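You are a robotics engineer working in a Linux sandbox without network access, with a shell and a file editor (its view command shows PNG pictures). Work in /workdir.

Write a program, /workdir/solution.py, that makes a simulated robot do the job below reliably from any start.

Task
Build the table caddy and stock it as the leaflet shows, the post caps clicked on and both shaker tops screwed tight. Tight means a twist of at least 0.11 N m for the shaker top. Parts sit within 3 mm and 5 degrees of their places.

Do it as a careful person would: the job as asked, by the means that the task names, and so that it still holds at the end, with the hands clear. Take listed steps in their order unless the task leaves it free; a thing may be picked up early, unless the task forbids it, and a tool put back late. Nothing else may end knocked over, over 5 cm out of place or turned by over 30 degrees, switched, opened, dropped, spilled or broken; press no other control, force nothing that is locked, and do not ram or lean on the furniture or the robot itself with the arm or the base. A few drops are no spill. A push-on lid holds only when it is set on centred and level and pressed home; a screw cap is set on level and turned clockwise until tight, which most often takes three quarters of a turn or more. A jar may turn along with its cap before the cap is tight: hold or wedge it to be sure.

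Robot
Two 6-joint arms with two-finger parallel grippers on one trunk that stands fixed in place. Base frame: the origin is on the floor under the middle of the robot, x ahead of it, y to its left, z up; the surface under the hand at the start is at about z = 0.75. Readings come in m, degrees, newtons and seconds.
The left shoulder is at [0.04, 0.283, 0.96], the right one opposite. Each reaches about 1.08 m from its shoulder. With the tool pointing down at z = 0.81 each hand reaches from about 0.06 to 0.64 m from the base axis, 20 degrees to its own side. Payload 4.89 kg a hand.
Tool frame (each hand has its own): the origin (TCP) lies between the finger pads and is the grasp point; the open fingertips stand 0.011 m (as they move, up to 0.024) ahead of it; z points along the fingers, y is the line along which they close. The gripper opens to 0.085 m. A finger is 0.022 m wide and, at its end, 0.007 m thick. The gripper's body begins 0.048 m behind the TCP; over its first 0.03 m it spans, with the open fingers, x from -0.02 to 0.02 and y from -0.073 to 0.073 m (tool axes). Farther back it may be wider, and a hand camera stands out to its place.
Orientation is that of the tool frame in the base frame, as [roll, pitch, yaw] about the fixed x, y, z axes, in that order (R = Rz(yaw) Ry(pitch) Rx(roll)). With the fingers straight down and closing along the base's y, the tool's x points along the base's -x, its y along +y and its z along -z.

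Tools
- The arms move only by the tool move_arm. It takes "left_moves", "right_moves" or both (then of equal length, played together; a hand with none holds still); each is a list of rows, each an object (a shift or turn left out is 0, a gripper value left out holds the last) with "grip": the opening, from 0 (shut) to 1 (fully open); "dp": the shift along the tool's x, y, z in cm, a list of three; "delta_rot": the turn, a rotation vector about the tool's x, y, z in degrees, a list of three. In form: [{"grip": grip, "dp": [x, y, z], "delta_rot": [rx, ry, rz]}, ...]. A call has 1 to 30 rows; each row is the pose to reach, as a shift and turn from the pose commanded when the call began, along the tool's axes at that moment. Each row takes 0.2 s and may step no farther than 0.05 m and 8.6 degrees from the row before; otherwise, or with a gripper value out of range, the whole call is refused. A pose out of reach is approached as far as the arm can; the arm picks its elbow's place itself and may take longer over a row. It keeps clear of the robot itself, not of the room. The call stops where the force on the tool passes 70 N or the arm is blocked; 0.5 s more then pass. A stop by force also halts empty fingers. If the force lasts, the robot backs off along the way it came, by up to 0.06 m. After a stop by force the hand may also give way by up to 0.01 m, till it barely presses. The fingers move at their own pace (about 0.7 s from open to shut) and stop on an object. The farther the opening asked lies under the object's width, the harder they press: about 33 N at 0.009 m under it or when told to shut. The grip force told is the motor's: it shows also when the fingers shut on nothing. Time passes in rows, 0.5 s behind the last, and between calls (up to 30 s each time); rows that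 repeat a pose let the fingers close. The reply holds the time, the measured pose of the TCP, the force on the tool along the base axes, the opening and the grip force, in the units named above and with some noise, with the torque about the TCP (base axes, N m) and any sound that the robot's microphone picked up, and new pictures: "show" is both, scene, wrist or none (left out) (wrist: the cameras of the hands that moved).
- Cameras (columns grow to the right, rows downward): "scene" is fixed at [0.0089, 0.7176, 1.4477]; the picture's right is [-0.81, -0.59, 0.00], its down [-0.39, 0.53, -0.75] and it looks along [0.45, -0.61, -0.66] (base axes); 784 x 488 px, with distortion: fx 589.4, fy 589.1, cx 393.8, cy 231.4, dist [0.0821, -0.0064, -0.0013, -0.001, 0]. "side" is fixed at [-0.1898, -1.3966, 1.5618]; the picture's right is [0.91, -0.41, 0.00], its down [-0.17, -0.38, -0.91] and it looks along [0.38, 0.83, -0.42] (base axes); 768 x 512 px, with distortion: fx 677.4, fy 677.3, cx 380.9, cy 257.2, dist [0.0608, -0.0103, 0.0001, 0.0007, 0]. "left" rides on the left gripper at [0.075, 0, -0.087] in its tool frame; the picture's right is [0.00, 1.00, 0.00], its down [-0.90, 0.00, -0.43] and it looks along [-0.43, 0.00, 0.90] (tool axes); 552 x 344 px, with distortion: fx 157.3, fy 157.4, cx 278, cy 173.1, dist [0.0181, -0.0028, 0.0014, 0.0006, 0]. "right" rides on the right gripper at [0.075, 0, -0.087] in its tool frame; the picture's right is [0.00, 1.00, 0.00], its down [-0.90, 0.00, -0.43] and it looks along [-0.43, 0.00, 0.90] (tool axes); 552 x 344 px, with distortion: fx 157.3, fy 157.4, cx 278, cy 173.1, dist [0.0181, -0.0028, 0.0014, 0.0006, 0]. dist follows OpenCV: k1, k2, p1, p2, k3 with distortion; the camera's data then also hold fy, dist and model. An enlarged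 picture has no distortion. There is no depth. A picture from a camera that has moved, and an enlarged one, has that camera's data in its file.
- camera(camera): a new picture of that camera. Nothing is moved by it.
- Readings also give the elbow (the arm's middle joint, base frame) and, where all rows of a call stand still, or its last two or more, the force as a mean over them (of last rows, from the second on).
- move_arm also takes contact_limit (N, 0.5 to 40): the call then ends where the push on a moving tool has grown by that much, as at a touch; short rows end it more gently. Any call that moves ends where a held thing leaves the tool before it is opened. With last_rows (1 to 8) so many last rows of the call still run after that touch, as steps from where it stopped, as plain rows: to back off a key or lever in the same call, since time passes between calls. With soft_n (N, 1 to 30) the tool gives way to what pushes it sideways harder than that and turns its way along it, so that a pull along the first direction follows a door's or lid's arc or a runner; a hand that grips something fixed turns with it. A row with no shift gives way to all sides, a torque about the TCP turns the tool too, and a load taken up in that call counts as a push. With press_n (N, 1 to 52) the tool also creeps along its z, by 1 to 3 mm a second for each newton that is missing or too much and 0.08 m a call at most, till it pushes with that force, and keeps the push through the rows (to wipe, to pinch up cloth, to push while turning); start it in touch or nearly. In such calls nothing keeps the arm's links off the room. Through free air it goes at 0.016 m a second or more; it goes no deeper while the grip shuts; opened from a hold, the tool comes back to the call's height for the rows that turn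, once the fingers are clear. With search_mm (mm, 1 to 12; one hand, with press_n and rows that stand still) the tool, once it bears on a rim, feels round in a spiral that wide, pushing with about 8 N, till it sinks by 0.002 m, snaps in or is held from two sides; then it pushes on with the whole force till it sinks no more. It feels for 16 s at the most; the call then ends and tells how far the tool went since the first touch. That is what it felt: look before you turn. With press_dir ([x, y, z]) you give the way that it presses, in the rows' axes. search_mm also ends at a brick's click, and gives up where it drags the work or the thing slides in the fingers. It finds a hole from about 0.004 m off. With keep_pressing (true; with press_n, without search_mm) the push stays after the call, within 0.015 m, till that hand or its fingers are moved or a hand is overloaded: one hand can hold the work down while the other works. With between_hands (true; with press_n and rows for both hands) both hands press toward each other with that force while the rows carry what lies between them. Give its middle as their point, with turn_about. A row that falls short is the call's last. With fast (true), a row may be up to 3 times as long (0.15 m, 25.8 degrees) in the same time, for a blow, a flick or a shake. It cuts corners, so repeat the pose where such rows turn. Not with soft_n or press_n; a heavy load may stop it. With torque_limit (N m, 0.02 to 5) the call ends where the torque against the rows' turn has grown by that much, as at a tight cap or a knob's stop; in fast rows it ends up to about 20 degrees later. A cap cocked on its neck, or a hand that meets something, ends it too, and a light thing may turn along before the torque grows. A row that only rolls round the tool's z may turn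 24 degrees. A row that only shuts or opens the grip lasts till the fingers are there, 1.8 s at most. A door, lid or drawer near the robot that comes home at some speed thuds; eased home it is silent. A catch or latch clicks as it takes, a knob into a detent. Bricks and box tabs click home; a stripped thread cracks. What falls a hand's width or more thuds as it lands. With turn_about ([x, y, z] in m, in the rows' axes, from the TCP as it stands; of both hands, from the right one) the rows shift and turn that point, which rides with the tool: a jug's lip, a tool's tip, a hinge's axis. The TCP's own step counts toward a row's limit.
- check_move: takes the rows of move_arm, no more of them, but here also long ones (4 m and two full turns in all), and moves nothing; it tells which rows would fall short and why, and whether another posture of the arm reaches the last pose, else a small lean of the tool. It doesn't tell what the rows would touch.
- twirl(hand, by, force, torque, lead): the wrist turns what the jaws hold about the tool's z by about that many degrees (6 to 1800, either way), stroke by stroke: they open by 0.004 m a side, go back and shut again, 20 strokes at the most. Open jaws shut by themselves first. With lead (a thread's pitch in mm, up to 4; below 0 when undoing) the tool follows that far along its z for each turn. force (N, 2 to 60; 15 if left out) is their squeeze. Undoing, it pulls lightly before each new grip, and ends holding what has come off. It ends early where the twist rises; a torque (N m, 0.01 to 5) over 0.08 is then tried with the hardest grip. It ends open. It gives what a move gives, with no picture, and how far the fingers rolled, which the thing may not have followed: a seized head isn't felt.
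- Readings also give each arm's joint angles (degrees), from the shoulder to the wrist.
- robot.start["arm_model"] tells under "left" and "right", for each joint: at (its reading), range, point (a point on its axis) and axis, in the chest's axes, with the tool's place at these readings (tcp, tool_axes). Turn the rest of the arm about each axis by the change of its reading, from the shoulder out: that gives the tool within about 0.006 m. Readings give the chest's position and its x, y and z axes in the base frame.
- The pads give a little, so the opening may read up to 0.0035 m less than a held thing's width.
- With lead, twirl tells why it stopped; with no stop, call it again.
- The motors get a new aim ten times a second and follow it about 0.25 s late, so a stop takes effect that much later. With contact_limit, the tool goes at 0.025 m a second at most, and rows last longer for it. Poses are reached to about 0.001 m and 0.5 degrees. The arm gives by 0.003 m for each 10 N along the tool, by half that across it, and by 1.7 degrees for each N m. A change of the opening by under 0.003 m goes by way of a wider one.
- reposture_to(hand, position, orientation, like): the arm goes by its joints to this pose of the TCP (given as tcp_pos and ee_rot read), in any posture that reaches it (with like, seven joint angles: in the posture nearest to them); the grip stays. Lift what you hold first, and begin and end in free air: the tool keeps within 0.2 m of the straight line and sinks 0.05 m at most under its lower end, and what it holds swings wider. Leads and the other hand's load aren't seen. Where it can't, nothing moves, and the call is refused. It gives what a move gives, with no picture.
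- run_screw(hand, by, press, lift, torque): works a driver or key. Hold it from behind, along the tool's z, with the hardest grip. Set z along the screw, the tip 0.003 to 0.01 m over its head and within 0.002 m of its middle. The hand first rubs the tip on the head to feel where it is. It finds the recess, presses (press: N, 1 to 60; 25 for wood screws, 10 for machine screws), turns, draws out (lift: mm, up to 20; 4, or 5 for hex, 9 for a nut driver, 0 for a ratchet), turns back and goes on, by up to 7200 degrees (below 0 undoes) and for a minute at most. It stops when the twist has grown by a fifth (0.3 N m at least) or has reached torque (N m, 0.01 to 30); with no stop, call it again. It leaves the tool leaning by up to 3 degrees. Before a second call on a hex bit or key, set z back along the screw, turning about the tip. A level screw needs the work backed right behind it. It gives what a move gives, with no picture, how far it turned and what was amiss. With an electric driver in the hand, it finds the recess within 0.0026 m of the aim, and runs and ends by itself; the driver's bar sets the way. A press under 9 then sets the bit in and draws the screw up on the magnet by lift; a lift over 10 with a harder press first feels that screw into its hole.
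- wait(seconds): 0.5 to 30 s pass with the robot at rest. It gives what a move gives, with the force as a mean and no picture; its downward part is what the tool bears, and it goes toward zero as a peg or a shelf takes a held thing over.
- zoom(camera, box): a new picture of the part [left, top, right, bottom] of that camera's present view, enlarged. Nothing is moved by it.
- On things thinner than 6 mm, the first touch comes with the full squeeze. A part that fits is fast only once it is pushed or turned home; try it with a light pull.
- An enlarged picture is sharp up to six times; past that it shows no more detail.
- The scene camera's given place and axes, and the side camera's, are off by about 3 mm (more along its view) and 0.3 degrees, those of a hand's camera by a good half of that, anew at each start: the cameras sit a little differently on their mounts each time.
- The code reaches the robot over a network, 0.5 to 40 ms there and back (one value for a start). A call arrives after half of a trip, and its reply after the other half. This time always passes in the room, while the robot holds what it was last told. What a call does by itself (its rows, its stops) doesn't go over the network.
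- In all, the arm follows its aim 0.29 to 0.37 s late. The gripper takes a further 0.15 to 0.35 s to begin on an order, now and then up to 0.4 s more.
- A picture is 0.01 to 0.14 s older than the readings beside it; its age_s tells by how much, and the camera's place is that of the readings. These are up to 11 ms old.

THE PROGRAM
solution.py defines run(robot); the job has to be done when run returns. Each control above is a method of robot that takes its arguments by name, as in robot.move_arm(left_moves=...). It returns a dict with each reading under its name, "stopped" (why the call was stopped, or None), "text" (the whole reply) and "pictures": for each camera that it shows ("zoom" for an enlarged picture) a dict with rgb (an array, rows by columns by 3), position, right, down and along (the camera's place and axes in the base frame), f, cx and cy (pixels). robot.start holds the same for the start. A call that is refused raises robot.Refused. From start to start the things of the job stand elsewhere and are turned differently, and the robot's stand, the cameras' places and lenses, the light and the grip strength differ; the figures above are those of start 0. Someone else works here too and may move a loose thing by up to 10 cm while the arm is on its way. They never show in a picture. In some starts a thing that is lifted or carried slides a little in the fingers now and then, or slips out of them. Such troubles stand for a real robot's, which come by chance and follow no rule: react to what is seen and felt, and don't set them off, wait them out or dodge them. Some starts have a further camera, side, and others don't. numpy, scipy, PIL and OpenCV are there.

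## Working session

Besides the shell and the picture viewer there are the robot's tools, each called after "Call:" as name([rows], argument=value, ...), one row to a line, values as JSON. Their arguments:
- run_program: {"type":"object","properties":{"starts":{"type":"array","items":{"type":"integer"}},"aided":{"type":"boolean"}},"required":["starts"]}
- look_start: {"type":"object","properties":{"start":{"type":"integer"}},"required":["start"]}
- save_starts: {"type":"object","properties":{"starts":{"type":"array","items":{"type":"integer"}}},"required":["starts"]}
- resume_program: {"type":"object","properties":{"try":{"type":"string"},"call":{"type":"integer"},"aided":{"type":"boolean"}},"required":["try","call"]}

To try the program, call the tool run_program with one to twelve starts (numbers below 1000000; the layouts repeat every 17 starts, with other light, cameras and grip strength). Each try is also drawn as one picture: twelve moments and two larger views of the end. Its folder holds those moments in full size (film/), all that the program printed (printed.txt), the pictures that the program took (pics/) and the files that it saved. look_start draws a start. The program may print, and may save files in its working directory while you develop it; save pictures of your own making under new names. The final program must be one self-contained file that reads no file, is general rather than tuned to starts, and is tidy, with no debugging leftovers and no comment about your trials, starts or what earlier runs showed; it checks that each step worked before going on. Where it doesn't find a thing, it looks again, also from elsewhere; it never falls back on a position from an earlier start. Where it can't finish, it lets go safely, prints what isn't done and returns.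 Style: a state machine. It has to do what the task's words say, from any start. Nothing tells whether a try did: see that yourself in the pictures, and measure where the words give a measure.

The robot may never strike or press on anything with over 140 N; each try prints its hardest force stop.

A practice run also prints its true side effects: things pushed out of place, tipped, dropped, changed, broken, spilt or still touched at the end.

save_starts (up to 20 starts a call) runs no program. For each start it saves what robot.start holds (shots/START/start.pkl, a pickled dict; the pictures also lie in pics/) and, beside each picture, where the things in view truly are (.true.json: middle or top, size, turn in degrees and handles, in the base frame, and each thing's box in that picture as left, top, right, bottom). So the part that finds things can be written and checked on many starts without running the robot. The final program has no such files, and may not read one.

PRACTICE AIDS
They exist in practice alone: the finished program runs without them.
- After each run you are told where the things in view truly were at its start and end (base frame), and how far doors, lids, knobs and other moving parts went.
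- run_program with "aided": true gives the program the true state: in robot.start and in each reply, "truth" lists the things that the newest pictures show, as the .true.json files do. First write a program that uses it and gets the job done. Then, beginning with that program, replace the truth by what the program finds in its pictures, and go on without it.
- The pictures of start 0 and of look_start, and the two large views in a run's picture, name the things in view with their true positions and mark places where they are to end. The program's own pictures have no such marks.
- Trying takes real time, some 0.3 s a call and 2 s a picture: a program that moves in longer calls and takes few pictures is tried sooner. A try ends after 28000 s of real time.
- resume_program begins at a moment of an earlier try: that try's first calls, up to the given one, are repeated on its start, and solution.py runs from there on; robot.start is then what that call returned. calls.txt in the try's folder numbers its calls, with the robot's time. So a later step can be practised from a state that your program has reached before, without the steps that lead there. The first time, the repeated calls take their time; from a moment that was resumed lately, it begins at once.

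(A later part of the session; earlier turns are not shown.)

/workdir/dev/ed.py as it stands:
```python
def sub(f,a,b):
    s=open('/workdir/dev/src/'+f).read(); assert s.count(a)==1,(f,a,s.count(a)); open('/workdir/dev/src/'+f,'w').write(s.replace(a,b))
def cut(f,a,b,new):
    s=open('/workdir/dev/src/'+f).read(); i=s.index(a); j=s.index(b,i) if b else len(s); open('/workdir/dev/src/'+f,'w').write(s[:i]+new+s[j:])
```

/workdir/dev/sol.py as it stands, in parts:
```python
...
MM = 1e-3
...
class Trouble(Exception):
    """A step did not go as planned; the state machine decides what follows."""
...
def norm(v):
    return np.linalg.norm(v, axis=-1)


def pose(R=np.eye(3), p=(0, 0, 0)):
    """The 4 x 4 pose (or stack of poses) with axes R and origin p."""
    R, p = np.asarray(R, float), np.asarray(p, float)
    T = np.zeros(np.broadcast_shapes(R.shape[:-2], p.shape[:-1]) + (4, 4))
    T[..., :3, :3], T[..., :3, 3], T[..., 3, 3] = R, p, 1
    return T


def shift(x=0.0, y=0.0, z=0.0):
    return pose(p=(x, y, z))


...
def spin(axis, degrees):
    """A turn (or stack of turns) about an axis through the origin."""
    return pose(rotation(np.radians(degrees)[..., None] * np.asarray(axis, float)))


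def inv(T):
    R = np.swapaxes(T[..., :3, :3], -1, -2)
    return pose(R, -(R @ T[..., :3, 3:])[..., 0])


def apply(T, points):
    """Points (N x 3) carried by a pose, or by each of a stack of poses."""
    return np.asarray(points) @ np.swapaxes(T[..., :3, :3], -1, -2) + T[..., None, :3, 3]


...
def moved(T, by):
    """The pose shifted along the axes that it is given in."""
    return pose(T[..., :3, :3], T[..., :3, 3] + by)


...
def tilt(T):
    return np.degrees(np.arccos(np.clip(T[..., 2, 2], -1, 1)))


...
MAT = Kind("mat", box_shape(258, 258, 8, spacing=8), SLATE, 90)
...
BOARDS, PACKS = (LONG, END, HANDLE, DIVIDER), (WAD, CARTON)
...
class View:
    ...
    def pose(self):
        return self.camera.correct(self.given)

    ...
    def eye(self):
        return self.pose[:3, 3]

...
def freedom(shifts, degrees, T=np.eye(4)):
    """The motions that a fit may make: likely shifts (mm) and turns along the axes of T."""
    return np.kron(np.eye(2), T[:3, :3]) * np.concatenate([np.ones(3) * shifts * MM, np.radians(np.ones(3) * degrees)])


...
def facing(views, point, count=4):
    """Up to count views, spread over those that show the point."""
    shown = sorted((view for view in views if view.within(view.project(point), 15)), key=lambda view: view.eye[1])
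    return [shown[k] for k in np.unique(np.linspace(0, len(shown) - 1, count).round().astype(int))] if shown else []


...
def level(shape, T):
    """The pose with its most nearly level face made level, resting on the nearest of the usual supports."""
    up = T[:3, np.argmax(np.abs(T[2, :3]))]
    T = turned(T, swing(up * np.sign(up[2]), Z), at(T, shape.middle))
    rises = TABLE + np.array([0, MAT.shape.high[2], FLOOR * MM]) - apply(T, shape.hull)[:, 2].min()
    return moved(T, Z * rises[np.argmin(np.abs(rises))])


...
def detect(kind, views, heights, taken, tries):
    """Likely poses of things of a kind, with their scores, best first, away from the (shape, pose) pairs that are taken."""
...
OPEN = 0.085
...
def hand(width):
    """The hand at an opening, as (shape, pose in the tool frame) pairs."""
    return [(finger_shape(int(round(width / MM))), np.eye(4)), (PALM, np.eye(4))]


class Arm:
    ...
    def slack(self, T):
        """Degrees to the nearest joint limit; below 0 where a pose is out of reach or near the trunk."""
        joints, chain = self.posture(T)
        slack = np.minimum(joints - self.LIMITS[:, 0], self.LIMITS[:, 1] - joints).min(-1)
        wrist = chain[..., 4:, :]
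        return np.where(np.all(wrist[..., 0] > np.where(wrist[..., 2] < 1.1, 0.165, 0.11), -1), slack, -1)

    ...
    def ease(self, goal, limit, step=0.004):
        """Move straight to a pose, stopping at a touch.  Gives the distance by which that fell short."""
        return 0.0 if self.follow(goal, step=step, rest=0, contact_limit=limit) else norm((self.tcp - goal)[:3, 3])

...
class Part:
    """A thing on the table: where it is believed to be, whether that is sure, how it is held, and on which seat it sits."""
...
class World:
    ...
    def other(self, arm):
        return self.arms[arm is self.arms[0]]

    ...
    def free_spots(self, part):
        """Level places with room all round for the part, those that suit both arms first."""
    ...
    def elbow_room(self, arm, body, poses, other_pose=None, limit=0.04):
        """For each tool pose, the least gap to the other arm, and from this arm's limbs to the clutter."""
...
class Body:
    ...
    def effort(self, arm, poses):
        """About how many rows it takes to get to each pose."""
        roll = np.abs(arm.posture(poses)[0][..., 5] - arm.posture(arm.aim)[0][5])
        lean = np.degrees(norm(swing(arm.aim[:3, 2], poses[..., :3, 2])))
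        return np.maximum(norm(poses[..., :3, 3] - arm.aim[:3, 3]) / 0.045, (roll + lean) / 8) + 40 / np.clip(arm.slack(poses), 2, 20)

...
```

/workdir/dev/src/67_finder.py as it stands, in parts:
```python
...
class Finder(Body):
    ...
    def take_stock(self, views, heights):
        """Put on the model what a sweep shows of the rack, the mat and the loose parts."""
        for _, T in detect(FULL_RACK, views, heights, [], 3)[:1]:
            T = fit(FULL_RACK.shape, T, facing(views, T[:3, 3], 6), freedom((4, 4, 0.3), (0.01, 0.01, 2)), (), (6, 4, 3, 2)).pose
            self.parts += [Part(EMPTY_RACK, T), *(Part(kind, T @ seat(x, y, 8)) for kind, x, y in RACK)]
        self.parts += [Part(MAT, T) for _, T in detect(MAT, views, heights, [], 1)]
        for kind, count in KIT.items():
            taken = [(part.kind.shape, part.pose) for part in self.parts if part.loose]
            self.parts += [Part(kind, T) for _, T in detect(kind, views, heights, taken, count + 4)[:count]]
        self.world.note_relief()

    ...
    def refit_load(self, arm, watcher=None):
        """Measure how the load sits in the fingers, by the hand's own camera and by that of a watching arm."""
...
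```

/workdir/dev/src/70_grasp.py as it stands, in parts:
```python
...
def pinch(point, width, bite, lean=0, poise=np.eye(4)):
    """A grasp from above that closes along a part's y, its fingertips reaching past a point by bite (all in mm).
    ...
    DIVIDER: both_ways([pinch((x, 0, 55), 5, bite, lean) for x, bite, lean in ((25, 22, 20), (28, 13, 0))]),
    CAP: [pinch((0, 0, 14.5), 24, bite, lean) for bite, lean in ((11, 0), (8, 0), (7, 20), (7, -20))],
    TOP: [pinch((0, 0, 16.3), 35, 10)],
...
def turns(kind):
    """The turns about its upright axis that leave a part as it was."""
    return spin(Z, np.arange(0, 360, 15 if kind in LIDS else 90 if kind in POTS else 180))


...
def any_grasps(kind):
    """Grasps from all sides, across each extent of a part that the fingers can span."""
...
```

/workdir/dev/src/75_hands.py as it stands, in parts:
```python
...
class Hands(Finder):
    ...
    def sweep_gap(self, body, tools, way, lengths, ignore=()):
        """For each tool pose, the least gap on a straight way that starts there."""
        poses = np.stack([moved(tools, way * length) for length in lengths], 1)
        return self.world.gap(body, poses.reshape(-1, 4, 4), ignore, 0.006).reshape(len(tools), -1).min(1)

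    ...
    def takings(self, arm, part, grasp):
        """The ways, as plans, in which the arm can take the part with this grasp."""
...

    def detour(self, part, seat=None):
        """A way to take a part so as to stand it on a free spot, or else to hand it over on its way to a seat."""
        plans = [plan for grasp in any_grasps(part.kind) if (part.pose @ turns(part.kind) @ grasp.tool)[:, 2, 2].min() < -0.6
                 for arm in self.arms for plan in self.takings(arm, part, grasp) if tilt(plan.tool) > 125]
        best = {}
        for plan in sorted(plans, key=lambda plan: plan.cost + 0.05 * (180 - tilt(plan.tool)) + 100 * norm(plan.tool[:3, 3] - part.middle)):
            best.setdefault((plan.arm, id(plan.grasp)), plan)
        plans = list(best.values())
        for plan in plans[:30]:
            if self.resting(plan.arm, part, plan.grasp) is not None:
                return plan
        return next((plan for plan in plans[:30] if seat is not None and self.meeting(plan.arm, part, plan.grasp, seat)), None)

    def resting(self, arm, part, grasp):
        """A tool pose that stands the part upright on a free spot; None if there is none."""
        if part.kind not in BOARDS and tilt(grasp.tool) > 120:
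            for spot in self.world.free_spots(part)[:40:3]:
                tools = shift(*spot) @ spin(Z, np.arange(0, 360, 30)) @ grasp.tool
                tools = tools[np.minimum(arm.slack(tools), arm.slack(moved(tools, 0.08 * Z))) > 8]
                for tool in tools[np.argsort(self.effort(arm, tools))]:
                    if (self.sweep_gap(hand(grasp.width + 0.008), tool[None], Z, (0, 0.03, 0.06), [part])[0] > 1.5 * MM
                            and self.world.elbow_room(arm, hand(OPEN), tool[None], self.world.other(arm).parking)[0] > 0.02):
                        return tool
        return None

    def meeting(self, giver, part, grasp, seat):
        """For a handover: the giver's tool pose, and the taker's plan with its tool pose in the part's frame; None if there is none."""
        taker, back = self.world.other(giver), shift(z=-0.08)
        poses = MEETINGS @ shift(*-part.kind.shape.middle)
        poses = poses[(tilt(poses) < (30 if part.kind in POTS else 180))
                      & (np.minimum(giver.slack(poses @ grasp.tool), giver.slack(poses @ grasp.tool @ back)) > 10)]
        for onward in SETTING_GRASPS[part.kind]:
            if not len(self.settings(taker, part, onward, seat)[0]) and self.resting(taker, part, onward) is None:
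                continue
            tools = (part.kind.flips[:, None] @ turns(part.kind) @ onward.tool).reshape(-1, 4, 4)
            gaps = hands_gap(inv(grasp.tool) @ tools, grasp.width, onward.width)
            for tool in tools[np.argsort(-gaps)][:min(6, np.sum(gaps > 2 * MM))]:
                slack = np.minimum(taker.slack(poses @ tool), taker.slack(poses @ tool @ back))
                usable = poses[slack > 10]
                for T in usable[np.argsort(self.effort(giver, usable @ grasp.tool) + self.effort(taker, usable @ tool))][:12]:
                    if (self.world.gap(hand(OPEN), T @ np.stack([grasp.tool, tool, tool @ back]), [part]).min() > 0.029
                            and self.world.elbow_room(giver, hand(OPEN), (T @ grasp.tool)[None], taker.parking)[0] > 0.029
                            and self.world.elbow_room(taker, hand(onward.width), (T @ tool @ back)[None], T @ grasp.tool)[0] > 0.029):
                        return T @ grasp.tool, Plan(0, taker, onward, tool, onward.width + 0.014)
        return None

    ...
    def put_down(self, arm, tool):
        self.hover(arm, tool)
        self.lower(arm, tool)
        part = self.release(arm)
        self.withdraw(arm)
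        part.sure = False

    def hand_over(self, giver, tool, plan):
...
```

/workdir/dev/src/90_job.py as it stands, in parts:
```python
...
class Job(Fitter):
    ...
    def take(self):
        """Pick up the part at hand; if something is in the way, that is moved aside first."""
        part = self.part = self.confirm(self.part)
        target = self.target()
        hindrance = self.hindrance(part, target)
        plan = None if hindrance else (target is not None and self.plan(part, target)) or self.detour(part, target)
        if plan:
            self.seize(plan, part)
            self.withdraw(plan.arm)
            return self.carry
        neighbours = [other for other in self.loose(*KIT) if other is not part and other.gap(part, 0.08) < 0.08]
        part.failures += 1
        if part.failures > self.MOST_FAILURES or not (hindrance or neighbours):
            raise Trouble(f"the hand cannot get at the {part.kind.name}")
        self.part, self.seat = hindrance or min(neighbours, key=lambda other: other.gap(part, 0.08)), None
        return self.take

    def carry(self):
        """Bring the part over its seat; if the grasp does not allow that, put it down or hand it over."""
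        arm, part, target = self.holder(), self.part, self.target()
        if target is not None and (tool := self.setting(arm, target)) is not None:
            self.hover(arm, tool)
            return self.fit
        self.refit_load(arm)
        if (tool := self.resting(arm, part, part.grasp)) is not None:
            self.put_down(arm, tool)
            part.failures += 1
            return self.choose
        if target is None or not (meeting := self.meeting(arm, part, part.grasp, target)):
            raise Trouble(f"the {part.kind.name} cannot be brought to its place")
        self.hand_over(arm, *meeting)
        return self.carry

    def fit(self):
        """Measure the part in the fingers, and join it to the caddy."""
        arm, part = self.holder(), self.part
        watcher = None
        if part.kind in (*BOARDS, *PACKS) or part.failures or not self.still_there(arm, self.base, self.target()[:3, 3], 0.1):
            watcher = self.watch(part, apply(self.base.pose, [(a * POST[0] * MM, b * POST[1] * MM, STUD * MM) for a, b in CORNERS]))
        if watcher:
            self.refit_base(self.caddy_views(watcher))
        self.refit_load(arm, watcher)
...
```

View /workdir/tmp/a.png

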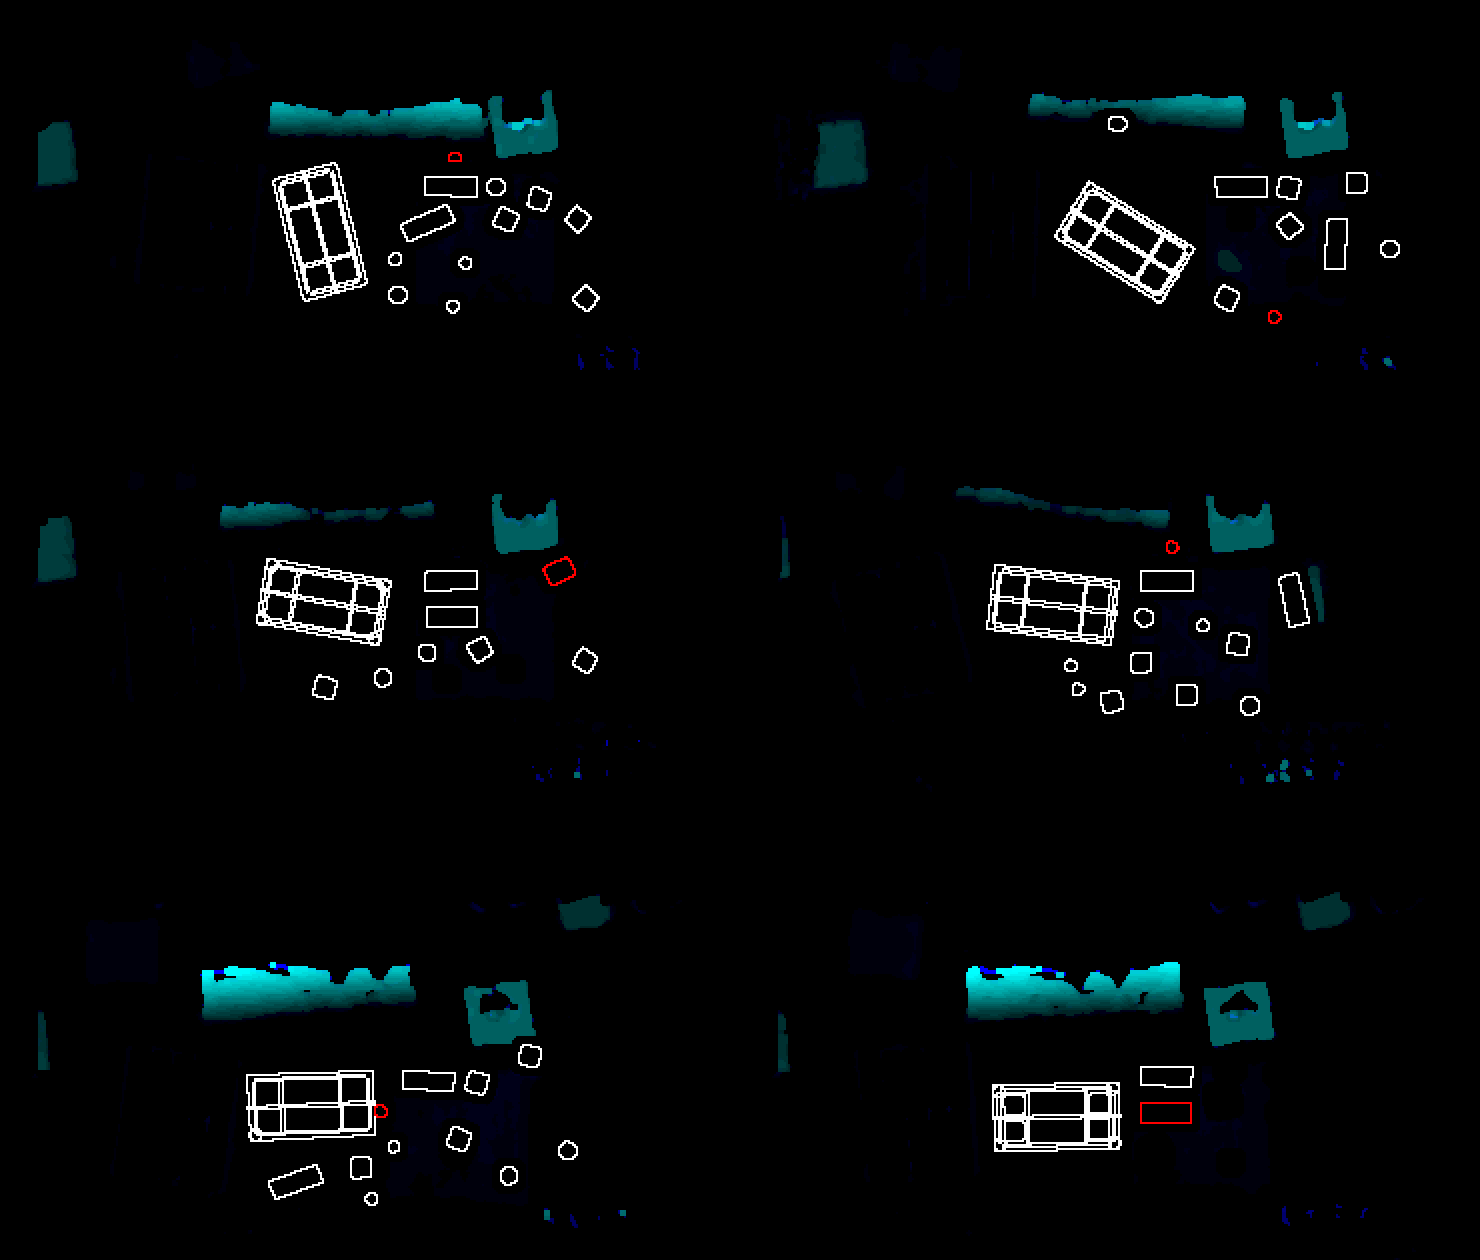

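```bash
cd /workdir; cat dev/src/40_sight.py dev/src/45_find.py
```

```text
# ---------------------------------------------------------------------- sight

CAMERA = frame(unit([-0.9026, 0, -0.4305]), unit([-0.4305, 0, 0.9026]), (0.075, 0, -0.087))
FRAME, FOCAL = np.array([552, 344]), 157.3


class Camera:
    """What is known of a hand camera's errors: how it sits, the bias of its given place, its colour cast."""

    def __init__(self):
        self.mount, self.bias, self.count, self.cast = np.zeros(6), np.zeros(6), 0, np.zeros(2)

    def compare(self, given, tcp):
        nominal = tcp @ CAMERA
        self.count += 1
        self.bias += (np.r_[(nominal - given)[:3, 3], turn_between(given, nominal)] - self.bias) / self.count

    def correct(self, given):
        steady = pose(cv2.Rodrigues(self.bias[3:])[0] @ given[:3, :3], given[:3, 3] + self.bias[:3])
        return steady @ pose(cv2.Rodrigues(self.mount[3:])[0], self.mount[:3])


class View:
    """An enlarged picture from a hand camera, and the things that stood in its way."""

    def __init__(self, picture, camera, tcp, screens=()):
        self.rgb, self.camera, self.screens = picture["rgb"], camera, list(screens)
        self.given = frame(picture["down"], picture["along"], picture["position"])
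        camera.compare(self.given, tcp)
        self.focal, self.centre = picture["f"], np.array([picture["cx"], picture["cy"]])
        self.size = np.array(self.rgb.shape[1::-1])
        self.tone = cv2.GaussianBlur(np.sqrt(self.rgb.astype(np.float32) + 8), (0, 0), 0.8)
        self.shrink = min(1.0, (self.given[2, 3] - TABLE) / self.focal / (1.3 * MM))
        self._maps = {}

    @property
    def pose(self):
        return self.camera.correct(self.given)

    @property
    def eye(self):
        return self.pose[:3, 3]

    def project(self, points):
        T = self.pose
        local = (points - T[:3, 3]) @ T[:3, :3]
        return self.focal * local[..., :2] / np.maximum(local[..., 2:], 0.005) + self.centre

    def within(self, pixels, border=2):
        return np.all((pixels > border) & (pixels < self.size - 1 - border), -1)

    def hues(self):
        """The picture, shrunk, as log(red / green), log(blue / green) and log brightness."""
        small = cv2.resize(self.rgb, None, fx=self.shrink, fy=self.shrink, interpolation=cv2.INTER_AREA)
        red, green, blue = np.log(small.astype(np.float32) + 4).transpose(2, 0, 1)
        return np.dstack([red - green, blue - green, green - np.median(green)])

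    def grain(self):
        """The shrunk picture's edges, as strength times the cosine and sine of twice their direction."""
        small = cv2.resize(np.sqrt(self.rgb.astype(np.float32) + 8), None, fx=self.shrink, fy=self.shrink, interpolation=cv2.INTER_AREA)
        dx, dy = (cv2.Sobel(small, -1, *order) / 8 for order in ((1, 0), (0, 1)))
        doubled = np.dstack([np.sum(dx * dx - dy * dy, 2), np.sum(2 * dx * dy, 2)])
        return cv2.GaussianBlur(doubled / (norm(doubled)[..., None] + 0.45 ** 2), (0, 0), 0.7)

    def likeness(self, colour):
        if colour not in self._maps:
            red, red_width, blue, blue_width, darkest, lightest = colour
            off = (self.hues[..., :2] - self.camera.cast - (red, blue)) / (red_width, blue_width)
            bounds = np.clip(0.5 + 2.5 * np.minimum(self.hues[..., 2] - darkest, lightest - self.hues[..., 2]), 0, 1)
            self._maps[colour] = cv2.GaussianBlur((bounds / (1 + (np.sum(off ** 2, 2) / 2) ** 2)).astype(np.float32), (0, 0), 0.7)
        return self._maps[colour]

    def sample(self, image, pixels):
        """Values of a shrunk picture at pixels of the full one; 0 outside it."""
        return cv2.remap(image, ((pixels + 0.5) * self.shrink - 0.5).astype(np.float32), None, cv2.INTER_LINEAR)

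    def resemblance(self, kind, poses):
        """For each pose, sums and their counts: of matching edges, of the colour within, of the colour around."""
        shape, index, count = kind.shape, kind.sparse, len(kind.sparse)
        local = (inv(self.pose) @ poses).astype(np.float32)
        points = apply(local, np.vstack([shape.skin[index], kind.inside, shape.middle]).astype(np.float32))
        rays = points[..., :2] / np.maximum(points[..., 2:], 0.005)
        pixels = np.float32(self.focal) * rays + self.centre.astype(np.float32)
        seen, eye = self.within(pixels), inv(local)[:, :3, 3]
        front_a, front_b = (eye @ n[index].T > np.sum(n * shape.core, 1)[index] for n in (shape.a, shape.b))
        outline = seen[:, :count] & (front_a != front_b)
        shown = outline | (seen[:, :count] & front_a & (shape.radius[index] < 2.5 * MM))
        along = shape.along[index].astype(np.float32) @ np.swapaxes(local[:, :3, :3], 1, 2)
        u, v = (along[..., k] - rays[:, :count, k] * along[..., 2] for k in (0, 1))
        grain = self.sample(self.grain, pixels[:, :count])
        agree = (grain[..., 0] * (v * v - u * u) - grain[..., 1] * 2 * u * v) / (u * u + v * v + 1e-9)
        outward = np.stack([v, -u], -1) / (np.hypot(u, v)[..., None] + 1e-9)
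        outward *= np.sign(np.sum(outward * (pixels[:, :count] - pixels[:, -1:]), -1))[..., None]
        lopsided = norm(np.sum((agree * outline)[..., None] * outward, 1))
        likeness = self.likeness(kind.colour)
        around = self.sample(likeness, pixels[:, :count] + outward * np.float32(3 / self.shrink))
        return np.array([np.sum(agree * shown, 1) - 0.6 * lopsided, shown.sum(1),
                         self.sample(likeness, pixels[:, count:]).sum(1), seen[:, count:].sum(1),
                         np.sum(around * outline, 1), outline.sum(1)])

    def screened(self, points, others=()):
        """Which of the points lie behind the hands or behind one of the others (shape, pose)."""
        hidden, eye, middle = np.zeros(len(points), bool), self.eye, points.mean(0)
        way, spread = unit(middle - eye), norm(points - middle).max()
        for shape, T in [*self.screens, *others]:
            offset = at(T, shape.middle) - eye
            if norm(offset - way * np.clip(offset @ way, 0, norm(middle - eye))) < shape.reach + spread:
                back = inv(T)
                hidden |= shape.hides(at(back, eye), apply(back, points))
        return hidden

    def edges(self, shape, T, reach, others=()):
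        """For each contour point in sight: the picture's edges within reach pixels across it."""
        eye = at(inv(T), self.eye)
        points, normals, shown, outline = shape.contour(eye)
        index = np.flatnonzero(shown & self.within(self.project(apply(T, points))))
        probes = points[index] + 0.4 * MM * normals[index]
        if len(index):
            index = index[~(shape.hides(eye, probes) | self.screened(apply(T, probes), others))]
        if len(index) < 4:
            return None
        points = apply(T, points[index])
        pixels = self.project(points)
        along = unit(self.project(points + MM * shape.along[index] @ T[:3, :3].T) - pixels)
        across = np.stack([-along[:, 1], along[:, 0]], 1)
        line = pixels[:, None] + np.arange(-reach - 2, reach + 3)[:, None] * across[:, None]
        tone = sum(cv2.remap(self.tone, (line + k * along[:, None]).astype(np.float32), None, cv2.INTER_LINEAR,
                             borderMode=cv2.BORDER_REPLICATE) for k in (-1.5, 0, 1.5))
        slope = norm(tone[:, 2:] - tone[:, :-2]) / 6
        before, here, after = slope[:, :-2], slope[:, 1:-1], slope[:, 2:]
        offsets = np.arange(-reach, reach + 1) + np.clip(
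            0.5 * (before - after) / np.minimum(before - 2 * here + after, -1e-6), -0.5, 0.5)
        strengths = ((here > before) & (here >= after)) * here ** 2 / (here ** 2 + 0.25 ** 2)
        return Edges(index, points, across, offsets, strengths, outline[index])

    def gradients(self, edges, middle):
        """How the edges move across themselves with a shift and turn of the thing, and of the mount."""
        T = self.pose
        local = (edges.points - T[:3, 3]) @ T[:3, :3]
        pull = np.column_stack([edges.across, -np.sum(edges.across * local[:, :2], 1) / local[:, 2]]) * self.focal / local[:, 2:]
        world = pull @ T[:3, :3].T
        return np.hstack([world, np.cross(edges.points - middle, world)]), -np.hstack([pull, np.cross(local, pull)])


Edges = collections.namedtuple("Edges", "index points across offsets strengths outline")
Fit = collections.namedtuple("Fit", "pose support count doubt")
MOUNT_PLAY = np.array([0.002] * 3 + [0.003] * 3)


def freedom(shifts, degrees, T=np.eye(4)):
    """The motions that a fit may make: likely shifts (mm) and turns along the axes of T."""
    return np.kron(np.eye(2), T[:3, :3]) * np.concatenate([np.ones(3) * shifts * MM, np.radians(np.ones(3) * degrees)])


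def fit(shape, T, views, free, others=(), reaches=(10, 6, 3), cameras=()):
    """Refine a pose till the shape's contour lies on the pictures' edges; the given cameras are refined with it."""
    state = np.concatenate([np.zeros(6), *(camera.mount / MOUNT_PLAY for camera in cameras)])
    for reach in reaches:
        middle, rows, found = at(T, shape.middle), [], []
        for view in views:
            edges = view.edges(shape, T, reach, others)
            if edges:
                of_thing, of_mount = view.gradients(edges, middle)
                rows.append(np.hstack([of_thing @ free, *(of_mount * MOUNT_PLAY * (c is view.camera) for c in cameras)]))
                found.append(edges)
        if not found:
            return Fit(T, 0.0, 0, np.full(6, np.inf))
        J, offsets, strengths = np.vstack(rows), np.vstack([e.offsets for e in found]), np.vstack([e.strengths for e in found])
        step = np.zeros(len(state))
        for blur in np.geomspace(reach / 2, max(0.7, reach / 5), 8):
            votes = strengths * np.exp(-0.5 * ((offsets - (J @ step)[:, None]) / blur) ** 2)
            total = votes.sum(1)
            weights = total / (total + 0.2) / blur ** 2
            normal = J.T @ (J * weights[:, None]) + np.eye(len(state))
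            step = np.linalg.solve(normal, J.T @ (weights * (votes * offsets).sum(1) / (total + 1e-9)) - state)
        state += step
        motion = free @ step[:6]
        T = trued(moved(turned(T, motion[3:], middle), motion[:3]))
        for k, camera in enumerate(cameras, 1):
            camera.mount = state[6 * k:6 * k + 6] * MOUNT_PLAY
    doubt = np.sqrt(np.diag(free @ np.linalg.inv(normal)[:6, :6] @ free.T))
    return Fit(T, float(np.minimum(total, 1).mean()), len(total), doubt)


# ------------------------------------------------------------ finding a thing

RANDOM = np.random.default_rng(0)
QUARTER_TURNS = pose(Rotation.create_group("O").as_matrix())
CELL = 0.004
GRID = np.stack(np.meshgrid(np.arange(0.16, 1.0, CELL), np.arange(-0.72, 0.76, CELL), [TABLE], indexing="ij"), -1)[:, :, 0]


def cells(points):
    """The cells of GRID under the points."""
    index = np.round((points[..., :2] - GRID[0, 0, :2]) / CELL).astype(int)
    return np.clip(index[..., 0], 0, GRID.shape[0] - 1), np.clip(index[..., 1], 0, GRID.shape[1] - 1)


def relief(sweeps):
    """Heights above the table (NaN where unseen), from stereo between successive views of sweeps along y."""
    layer, pixel, votes = 0.008, 1.7 * MM, np.zeros((*GRID.shape[:2], 36), np.float32)
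    matcher = cv2.StereoSGBM_create(-4, 64, 5, P1=400, P2=3000, disp12MaxDiff=1, uniquenessRatio=12,
                                    speckleWindowSize=60, speckleRange=1, mode=cv2.STEREO_SGBM_MODE_HH)
    for sweep in sweeps:
        for pair in itertools.pairwise(sorted(sweep, key=lambda view: view.eye[1])):
            first, second = pair
            plane = np.stack(np.meshgrid(np.arange(0.1, 1.05, pixel), first.eye[1] + np.arange(-0.32, 0.32, pixel),
                                         [TABLE], indexing="ij"), -1)[:, :, 0]
            pixels = [view.project(plane).astype(np.float32) for view in pair]
            flats = [cv2.remap(view.tone, uv, None, cv2.INTER_LINEAR) for view, uv in zip(pair, pixels)]
            both = first.within(pixels[0]) & second.within(pixels[1])
            parallax = matcher.compute(*(cv2.convertScaleAbs(f, alpha=110 / np.median(f[both])) for f in flats)) / 16 * pixel
            keep = first.within(pixels[0], 6) & (parallax > -3 * pixel)
            keep &= second.within(second.project(plane - parallax[..., None] * Y), 6)
            rise = parallax[keep] / (parallax[keep] + second.eye[1] - first.eye[1])
            points = plane[keep] + rise[:, None] * (first.eye - plane[keep])
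            hits = np.zeros(votes.shape, np.uint8)
            hits[(*cells(points), np.clip(np.round((points[:, 2] - TABLE) / layer).astype(int), 0, 35))] = 1
            votes += ndimage.maximum_filter(hits, (1, 1, 3))
    solid = ndimage.uniform_filter(votes, (3, 3, 1)) > 1.7
    heights = solid.any(2) * np.maximum(34 - np.argmax(solid[..., ::-1], 2), 0) * layer
    covered = sum(view.within(view.project(GRID)) for sweep in sweeps for view in sweep) > 3
    return np.where(covered | solid.any(2), heights, np.nan)


def blobs(kind, views, heights):
    """Spots on the table, likeliest first, where the views agree on a blob of the kind's colour (and height)."""
    middle = min(kind.shape.middle[2] + 4 * MM, 0.04)
    share, seen = 0, 0
    for view in views:
        pixels = view.project(GRID + middle * Z)
        share, seen = share + view.sample(view.likeness(kind.colour), pixels), seen + view.within(pixels)
    share = share / np.maximum(seen, 1)
    if kind in POTS:
        share += 0.6 * ((heights > 0.03) & (heights < 0.1))
    size = kind.blob / CELL
    blob = ndimage.gaussian_filter(share, 0.7 * size) - 0.8 * ndimage.gaussian_filter(share, 2.2 * size)
    peaks = (blob == ndimage.maximum_filter(blob, int(1 + 2 * size))) & (blob > 0.03) & (GRID[..., 1] < 0.62) & (GRID[..., 0] < 0.8)
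    return (GRID[peaks] + middle * Z)[np.argsort(-blob[peaks])]


def facing(views, point, count=4):
    """Up to count views, spread over those that show the point."""
    shown = sorted((view for view in views if view.within(view.project(point), 15)), key=lambda view: view.eye[1])
    return [shown[k] for k in np.unique(np.linspace(0, len(shown) - 1, count).round().astype(int))] if shown else []


def resemblance(kind, poses, views):
    """A score for each pose, near 1 for the true one.  A thing is likelier to stand than to lean or lie."""
    edges, shown, within, inside, around, outline = sum(view.resemblance(kind, poses) for view in views)
    contrast = within / np.maximum(inside, 40) - around / np.maximum(outline, 20)
    return edges / np.maximum(shown, 60) + kind.tint * contrast - 0.04 * np.minimum(tilt(poses) / 15, 1)


def colouring(kind, T, views):
    """From 0 to 1: how much of the thing has the colour of its kind."""
    within, inside = sum(view.resemblance(kind, T[None]) for view in views)[2:4, 0]
    return within / max(inside, 1)


def stands_out(kind, T, heights):
    """From 0 to 1: how well the relief rises with the thing and falls off around it."""
    within, middle = apply(T, kind.inside), at(T, kind.shape.middle)
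    around = middle + (kind.shape.reach + 0.008) * apply(spin(Z, np.arange(0, 360, 15)), X[None])[:, 0]
    return np.mean(heights[cells(within)] > within[:, 2] - TABLE - 0.007) * np.mean(~(heights[cells(around)] > middle[2] - TABLE + 0.012))


def grounded(shape, poses, highest=0.02):
    """The poses, raised or lowered till the thing's lowest point is on the table, or at most so high above it."""
    foot = apply(poses, shape.hull)[..., 2].min(-1) - TABLE
    return moved(poses, (np.clip(foot, 0, highest) - foot)[..., None] * Z)


def jostled(shape, poses, free):
    motion = RANDOM.standard_normal((len(poses), 6)) @ free.T
    return moved(turned(poses, motion[:, 3:], at(poses, shape.middle)), motion[:, :3])


def breed(kind, poses, views, free, resting=True):
    """Breed the likeliest of the poses for some rounds, with ever smaller changes.  Gives the best score and pose."""
    for size in 0.62 ** np.arange(6):
        scores = resemblance(kind, poses, views)
        best = poses[np.argsort(-scores)[:int(5 + 35 * size)]]
        young = jostled(kind.shape, np.repeat(best, 400 // len(best), 0), free * size)
        if resting:
            rolled = best[0] @ shift(*kind.shape.middle) @ QUARTER_TURNS @ shift(*-kind.shape.middle)
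            young = grounded(kind.shape, np.concatenate([young, rolled]))
        poses = np.concatenate([best, young])
    return scores.max(), kind.righted(best[0])


def search(kind, spot, views, enough=9.0):
    """The best score and pose of a thing that stands, leans or lies near a spot."""
    count, results = 6000 if kind in FLAT else 1200, []
    rests = [np.eye(4), spin(X, RANDOM.uniform(10, 50, count)) @ spin(Z, 90 * RANDOM.integers(0, 4, count)),
             RANDOM.choice(QUARTER_TURNS[tilt(QUARTER_TURNS) > 45], count)]
    for rest in rests[:1] if kind in FLAT else rests:
        poses = spin(Z, RANDOM.uniform(0, 360, count)) @ rest @ shift(*-kind.shape.middle)
        poses = grounded(kind.shape, moved(poses, spot + RANDOM.normal(0, 0.3 * kind.blob + MM, (count, 3))), 0)
        if kind in FLAT:
            results.append(breed(kind, poses, views, freedom((10, 10, 0), (0, 0, 6))))
        else:
            results.append(breed(kind, moved(poses, Z * 8 * MM * RANDOM.integers(0, 2, (count, 1))), views, freedom(3, 7)))
        if results[-1][0] > enough:
            break
    return max(results, key=lambda result: result[0])


def best_fit(shape, starts, views, free, others, reaches=(10, 6, 4, 3)):
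    """The best of the fits from several starts; the first start has a small lead."""
    rough = [fit(shape, T, views, free, others, reaches[:-1]) for T in starts]
    best = max(range(len(rough)), key=lambda k: rough[k].support + 0.02 * (k == 0))
    return fit(shape, rough[best].pose, views, free, others, reaches[-1:] * 2)


def level(shape, T):
    """The pose with its most nearly level face made level, resting on the nearest of the usual supports."""
    up = T[:3, np.argmax(np.abs(T[2, :3]))]
    T = turned(T, swing(up * np.sign(up[2]), Z), at(T, shape.middle))
    rises = TABLE + np.array([0, MAT.shape.high[2], FLOOR * MM]) - apply(T, shape.hull)[:, 2].min()
    return moved(T, Z * rises[np.argmin(np.abs(rises))])


def identify(kind, guess, views, others):
    """The best fit of a loose thing near a guessed pose, from close views."""
    shape, reaches = kind.shape, (10, 6, 4, 3, 2)
    if kind in BOARDS and tilt(guess) < 4:
        standing = fit(shape, guess, views, freedom((2, 1, 0.3), (2, 0.02, 0.7), guess), others, reaches)
        if standing.support > 0.6:
            return standing
    found = search(kind, at(guess, shape.middle), views, 0.9)[1]
    starts = [found, level(shape, found), guess]
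    if kind in (*LIDS, END, DIVIDER):
        starts += [moved(turned(found, math.pi * found[:3, 1], at(found, shape.middle)), Z * rise * MM) for rise in (-3, 0, 3)]
    fits = [fit(shape, T, views, freedom(3, 3), others, reaches) for T in starts]
    best = max(fits, key=lambda result: result.support - 0.03 * (tilt(kind.righted(result.pose)) > 60))
    resting = level(shape, best.pose)
    if norm(apply(resting, shape.hull) - apply(best.pose, shape.hull)).max() < 4 * MM:
        resting = fit(shape, resting, views, freedom((2, 2, 0.2), (0.1, 0.1, 3)), others, reaches[1:])
        best = resting if resting.support > best.support - 0.05 else best
    return best._replace(pose=kind.righted(best.pose))


def detect(kind, views, heights, taken, tries):
    """Likely poses of things of a kind, with their scores, best first, away from the (shape, pose) pairs that are taken."""
    def vacant(point):
        return kind in FLAT or all(shape.distance(at(inv(T), point)[None])[0] > 3 * MM for shape, T in taken)

    found = []
    for spot in [spot for spot in blobs(kind, views, heights) if vacant(spot) and facing(views, spot)][:tries]:
        near = facing(views, spot)
        score, T = search(kind, spot, near, 0.9)
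        if kind is FULL_RACK:
            slots = [T @ spin(Z, turn) @ shift(y=slot * 43 * MM) for turn in (0, 180) for slot in (-2, -1, 0, 1, 2)]
            score, T = max((breed(kind, S[None], near, freedom((6, 6, 0), (0, 0, 3))) for S in slots), key=lambda result: result[0])
        if kind in (*POTS, *LIDS, CARTON):
            score += 0.3 * (stands_out(kind, T, heights) - 0.7)
        found.append((score, T))
    kept = []
    for score, T in sorted(found, key=lambda entry: -entry[0]):
        middle = at(T, kind.shape.middle)
        if score > 0.3 and vacant(middle) and all(norm((middle - at(S, kind.shape.middle))[:2]) > 0.02 for _, S in kept):
            kept.append((score, T))
    return kept
```

```bash
cd /workdir; python3 - <<'E'
import sys; sys.path.insert(0,'dev')
from ed import *
f='75_hands.py'
cut(f,'    def detour(self','    def meeting(','''    def detour(self, part, seat=None):
        """A way to take a part so as to stand it on a free spot, to hand it over, or at least to lay it where there is more room."""
        plans = [plan for grasp in any_grasps(part.kind) if (part.pose @ turns(part.kind) @ grasp.tool)[:, 2, 2].min() < -0.6
                 for arm in self.arms for plan in self.takings(arm, part, grasp) if tilt(plan.tool) > 125]
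        best = {}
        for plan in sorted(plans, key=lambda plan: plan.cost + 0.05 * (180 - tilt(plan.tool)) + 100 * norm(plan.tool[:3, 3] - part.middle)):
            best.setdefault((plan.arm, id(plan.grasp)), plan)
        for onward in (lambda plan: self.resting(plan.arm, part, plan.grasp, seat),
                       lambda plan: None if seat is None else self.meeting(plan.arm, part, plan.grasp, seat),
                       lambda plan: self.resting(plan.arm, part, plan.grasp, lying=plan.tool @ inv(plan.grasp.tool))):
            for plan in list(best.values())[:20]:
                if onward(plan) is not None:
                    return plan
        return None

    def resting(self, arm, part, grasp, seat=None, lying=np.eye(4)):
        """A tool pose that sets the part on a free spot, upright or lying as it did, from where it can be taken to a seat; None if there is none."""
        shape, tries = part.kind.shape, 0
        rest = pose(level(shape, lying)[:3, :3]) @ shift(*-shape.middle)
        rest = moved(rest, -apply(rest, shape.hull)[:, 2].min() * Z)
        if part.kind in BOARDS or tilt(rest @ grasp.tool) < 120:
            return None
        for spot in self.world.free_spots(part)[:120:4]:
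            tools = shift(*spot) @ spin(Z, np.arange(0, 360, 30)) @ rest @ grasp.tool
            tools = tools[np.minimum(arm.slack(tools), arm.slack(moved(tools, 0.1 * Z))) > 8]
            for tool in tools[np.argsort(self.effort(arm, tools))][:6]:
                if (self.sweep_gap(hand(grasp.width + 0.008), tool[None], Z, (0, 0.03, 0.06), [part])[0] > 1.5 * MM
                        and self.world.elbow_room(arm, hand(OPEN), tool[None], self.world.other(arm).parking)[0] > 0.02):
                    if seat is None or self.could_take(part, tool @ inv(grasp.tool), seat):
                        return tool
                    if (tries := tries + 1) > 12:
                        return None
                    break
        return None

    def could_take(self, part, T, seat):
        """Whether the part, if it stood at a pose, could be taken from there to its seat with ease."""
        actual, part.pose = part.pose, T
        plan, part.pose = self.plan(part, seat), actual
        return plan is not None and plan.cost < 12

''')
sub(f,'self.resting(taker, part, onward) is None:','self.resting(taker, part, onward, seat) is None:')
f='90_job.py'
cut(f,'        self.refit_load(arm)\n','    def fit(self','''        self.refit_load(arm)
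        part.failures += 1
        tool = self.resting(arm, part, part.grasp, target)
        if tool is None and target is not None and (meeting := self.meeting(arm, part, part.grasp, target)):
            self.hand_over(arm, *meeting)
            return self.carry
        if tool is None and (tool := self.resting(arm, part, part.grasp, lying=part.pose)) is None:
            raise Trouble(f"the {part.kind.name} cannot be brought to its place")
        self.put_down(arm, tool)
        return self.choose

''')
sub(f,'''        target = self.target()
        hindrance = self.hindrance(part, target)
''','''        if part.failures > self.MOST_FAILURES:
            raise Trouble(f"the {part.kind.name} has been tried too often")
        target = self.target()
        hindrance = self.hindrance(part, target)
''')
sub(f,"if part.failures > self.MOST_FAILURES or not (hindrance or neighbours):","if not (hindrance or neighbours):")
sub('70_grasp.py','''[pinch((0, 0, 14.5), 24, bite, lean) for bite, lean in ((11, 0), (8, 0), (7, 20), (7, -20))]''',
 '''[pinch((x, 0, 14.5), 24, bite, lean) for x, bite, lean in ((0, 11, 0), (0, 8, 0), (3, 7, 20), (-3, 7, -20))]''')
f='67_finder.py'
sub(f,'''        self.parts += [Part(MAT, T) for _, T in detect(MAT, views, heights, [], 1)]
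''','''        for _, T in detect(MAT, views, heights, [], 1):
            self.parts.append(Part(MAT, fit(MAT.shape, T, facing(views, T[:3, 3], 6), freedom((4, 4, 0.3), (0.01, 0.01, 2)), (), (6, 4, 3, 2)).pose))
''')
E
sed -n 1,60p dev/dv.py | cut -c1-220; ls dev tmp | head -120 | tr '\n' ' '
```

```text
import sys,pickle,json,time
sys.path.insert(0,'/workdir/dev')
from sol import *
from mont import mont
np.set_printoptions(precision=2,suppress=True,linewidth=200)
def overlay(view,items,k=1,gamma=0.75,others=()):
    im=cv2.resize((255*(view.rgb/255.)**gamma).astype(np.uint8),None,fx=k,fy=k,interpolation=cv2.INTER_CUBIC)
    for shape,T in items:
        e=view.edges(shape,T,2,[o for o in others if o[1] is not T])
        if e:
            for uv in view.project(e.points): cv2.circle(im,tuple(int(a) for a in((uv+.5)*k-.5)*16),int(8*k+4),(255,0,255),-1,cv2.LINE_AA,4)
    return im
def upright(x,y,z,yaw): return shift(x,y,z)@spin(Z,yaw)
def desc(T): return '(%.1f %.1f %.1f) yaw %.2f tilt %.2f'%(*(T[:3,3]*1000),heading(T),tilt(T))
def dimfit(make,d0,sig,groups,reaches=(12,8,5,3,3,2)):
    """groups: list of [T, views, free]"""
    d=np.array(d0,float); sig=np.array(sig,float); n=len(d); G=len(groups); st=np.zeros(n+6*G)
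    for reach in reaches:
        sh=make(*d); alts=[]
        for k in range(n):
            for e in (1e-3,-1e-3):
                a=make(*(d+e*np.eye(n)[k]))
                if len(a.core)==len(sh.core): break
            alts.append((a,e))
        rows=[];F=[]
        for gi,(T,views,free) in enumerate(groups):
            for v in views:
                e=v.edges(sh,T,reach)
                if not e: continue
                g=v.gradients(e,at(T,sh.middle))[0]; eye=at(inv(T),v.eye)
                J=np.zeros((len(g),len(st))); J[:,n+6*gi:n+6*gi+6]=g@free
                for k,(a,eps) in enumerate(alts):
                    if len(a.core)==len(sh.core): J[:,k]=((apply(T,a.contour(eye)[0][e.index])-e.points)*g[:,:3]).sum(1)/eps*sig[k]
                rows.append(J);F.append(e)
        J=np.vstack(rows); off=np.vstack([e.offsets for e in F]); w=np.vstack([e.strengths for e in F]); s=np.zeros(len(st))
        for b in np.geomspace(reach/2,max(0.7,reach/5),8):
            q=w*np.exp(-.5*((off-(J@s)[:,None])/b)**2); t=q.sum(1); ww=t/(t+.2)/b**2
            H=J.T@(J*ww[:,None])+np.eye(len(st)); s=np.linalg.solve(H,J.T@(ww*(q*off).sum(1)/(t+1e-9))-st)
        st+=s; d=d+s[:n]*sig
        for gi,g in enumerate(groups):
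            m=g[2]@s[n+6*gi:n+6*gi+6]; g[0]=moved(turned(g[0],m[3:],at(g[0],sh.middle)),m[:3])
    print('dims',d,'+-',np.sqrt(np.diag(np.linalg.inv(H)))[:n]*sig,'support %.2f'%np.minimum(t,1).mean(),[desc(g[0]) for g in groups])
    return make(*d)
import glob
DATA={int(d.split('start')[-1]):d for d in sorted(glob.glob('/workdir/runs/01[345]_start*'))}
def load(s):
    S=pickle.load(open(DATA[s]+'/shots.pkl','rb')); truth=pickle.load(open(DATA[s]+'/truth.pkl','rb')); return S,truth
def views(S,C=None):
    C=C or {'left':Camera(),'right':Camera()}; V=[]
    for p in S:
        T=p['tcp'] if not isinstance(p['tcp'],tuple) else pose(p['tcp'][1],p['tcp'][0])
        v=View(p,C[p['hand']],T); v.tag=p['tag']; v.hand=p['hand']; v.tcp=T; V.append(v)
    return V,C
SHAPES={n:k.shape for n,k in dict(base=BASE,mat=MAT,handle=HANDLE,divider=DIVIDER,cap=CAP,top=TOP,salt=SALT,pepper=PEPPER,chilli=CHILLI,picks=PICKS,wad=WAD,carton=CARTON,**{'long board':LONG,'end board':END}).items()}
KINDS={n:[k for k in globals().values() if isinstance(k,Kind) and k.shape is s][0] for n,s in SHAPES.items()}
def calibrated(s):
    S,truth=load(s); V,C=views(S)
    b=truth[0]; T=upright(*b['centre'][:2],.75,b['yaw'])
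    f=fit(SHAPES['base'],T,[v for v in V if v.tag=='base'],freedom((1,1,.2),(0.01,0.01,2)),reaches=(16,10,6,4,3,2),cameras=list(C.values()))
    for h in C: C[h].cast=np.median(np.concatenate([v.hues[::4,150:400:4,:2].reshape(-1,2) for v in V if v.tag=='survey' and v.hand==h]),0)
dev: __pycache__ build.py core0.py dv.py ed.py fake.py lg.sh lib0.py m_base.py m_items.py m_plan.py mont.py off.py old ov.py pics.py rect.py resume.txt sol.py src x16.py x17.py x18.py xd.py  tmp: a.png b.png ba.pkl cl0.png cl1.png cl10.png cl11.png cl12.png cl13.png cl14.png cl15.png cl16.png cl2.png cl3.png cl4.png cl5.png cl6.png cl7.png cl8.png cl9.png dbg4.py dbg5.py f4.txt fa.txt fake fb.txt found0.pkl found18.pkl found19.pkl found20.pkl found21.pkl found23.pkl found28.pkl found30.pkl found31.pkl found33.pkl m0.png m1.png m2.png m3.png m4.png np10.png np13.png np14.png np16.png np5.png np9.png o1 o2 t1.py t2.py t3.py t4.py t5.py t6.py t7.py t8.py world0.pkl world1.pkl world10.pkl world11.pkl world12.pkl world13.pkl world14.pkl world15.pkl world16.pkl world2.pkl world3.pkl world4.pkl world5.pkl world6.pkl world7.pkl world8.pkl world9.pkl 
```

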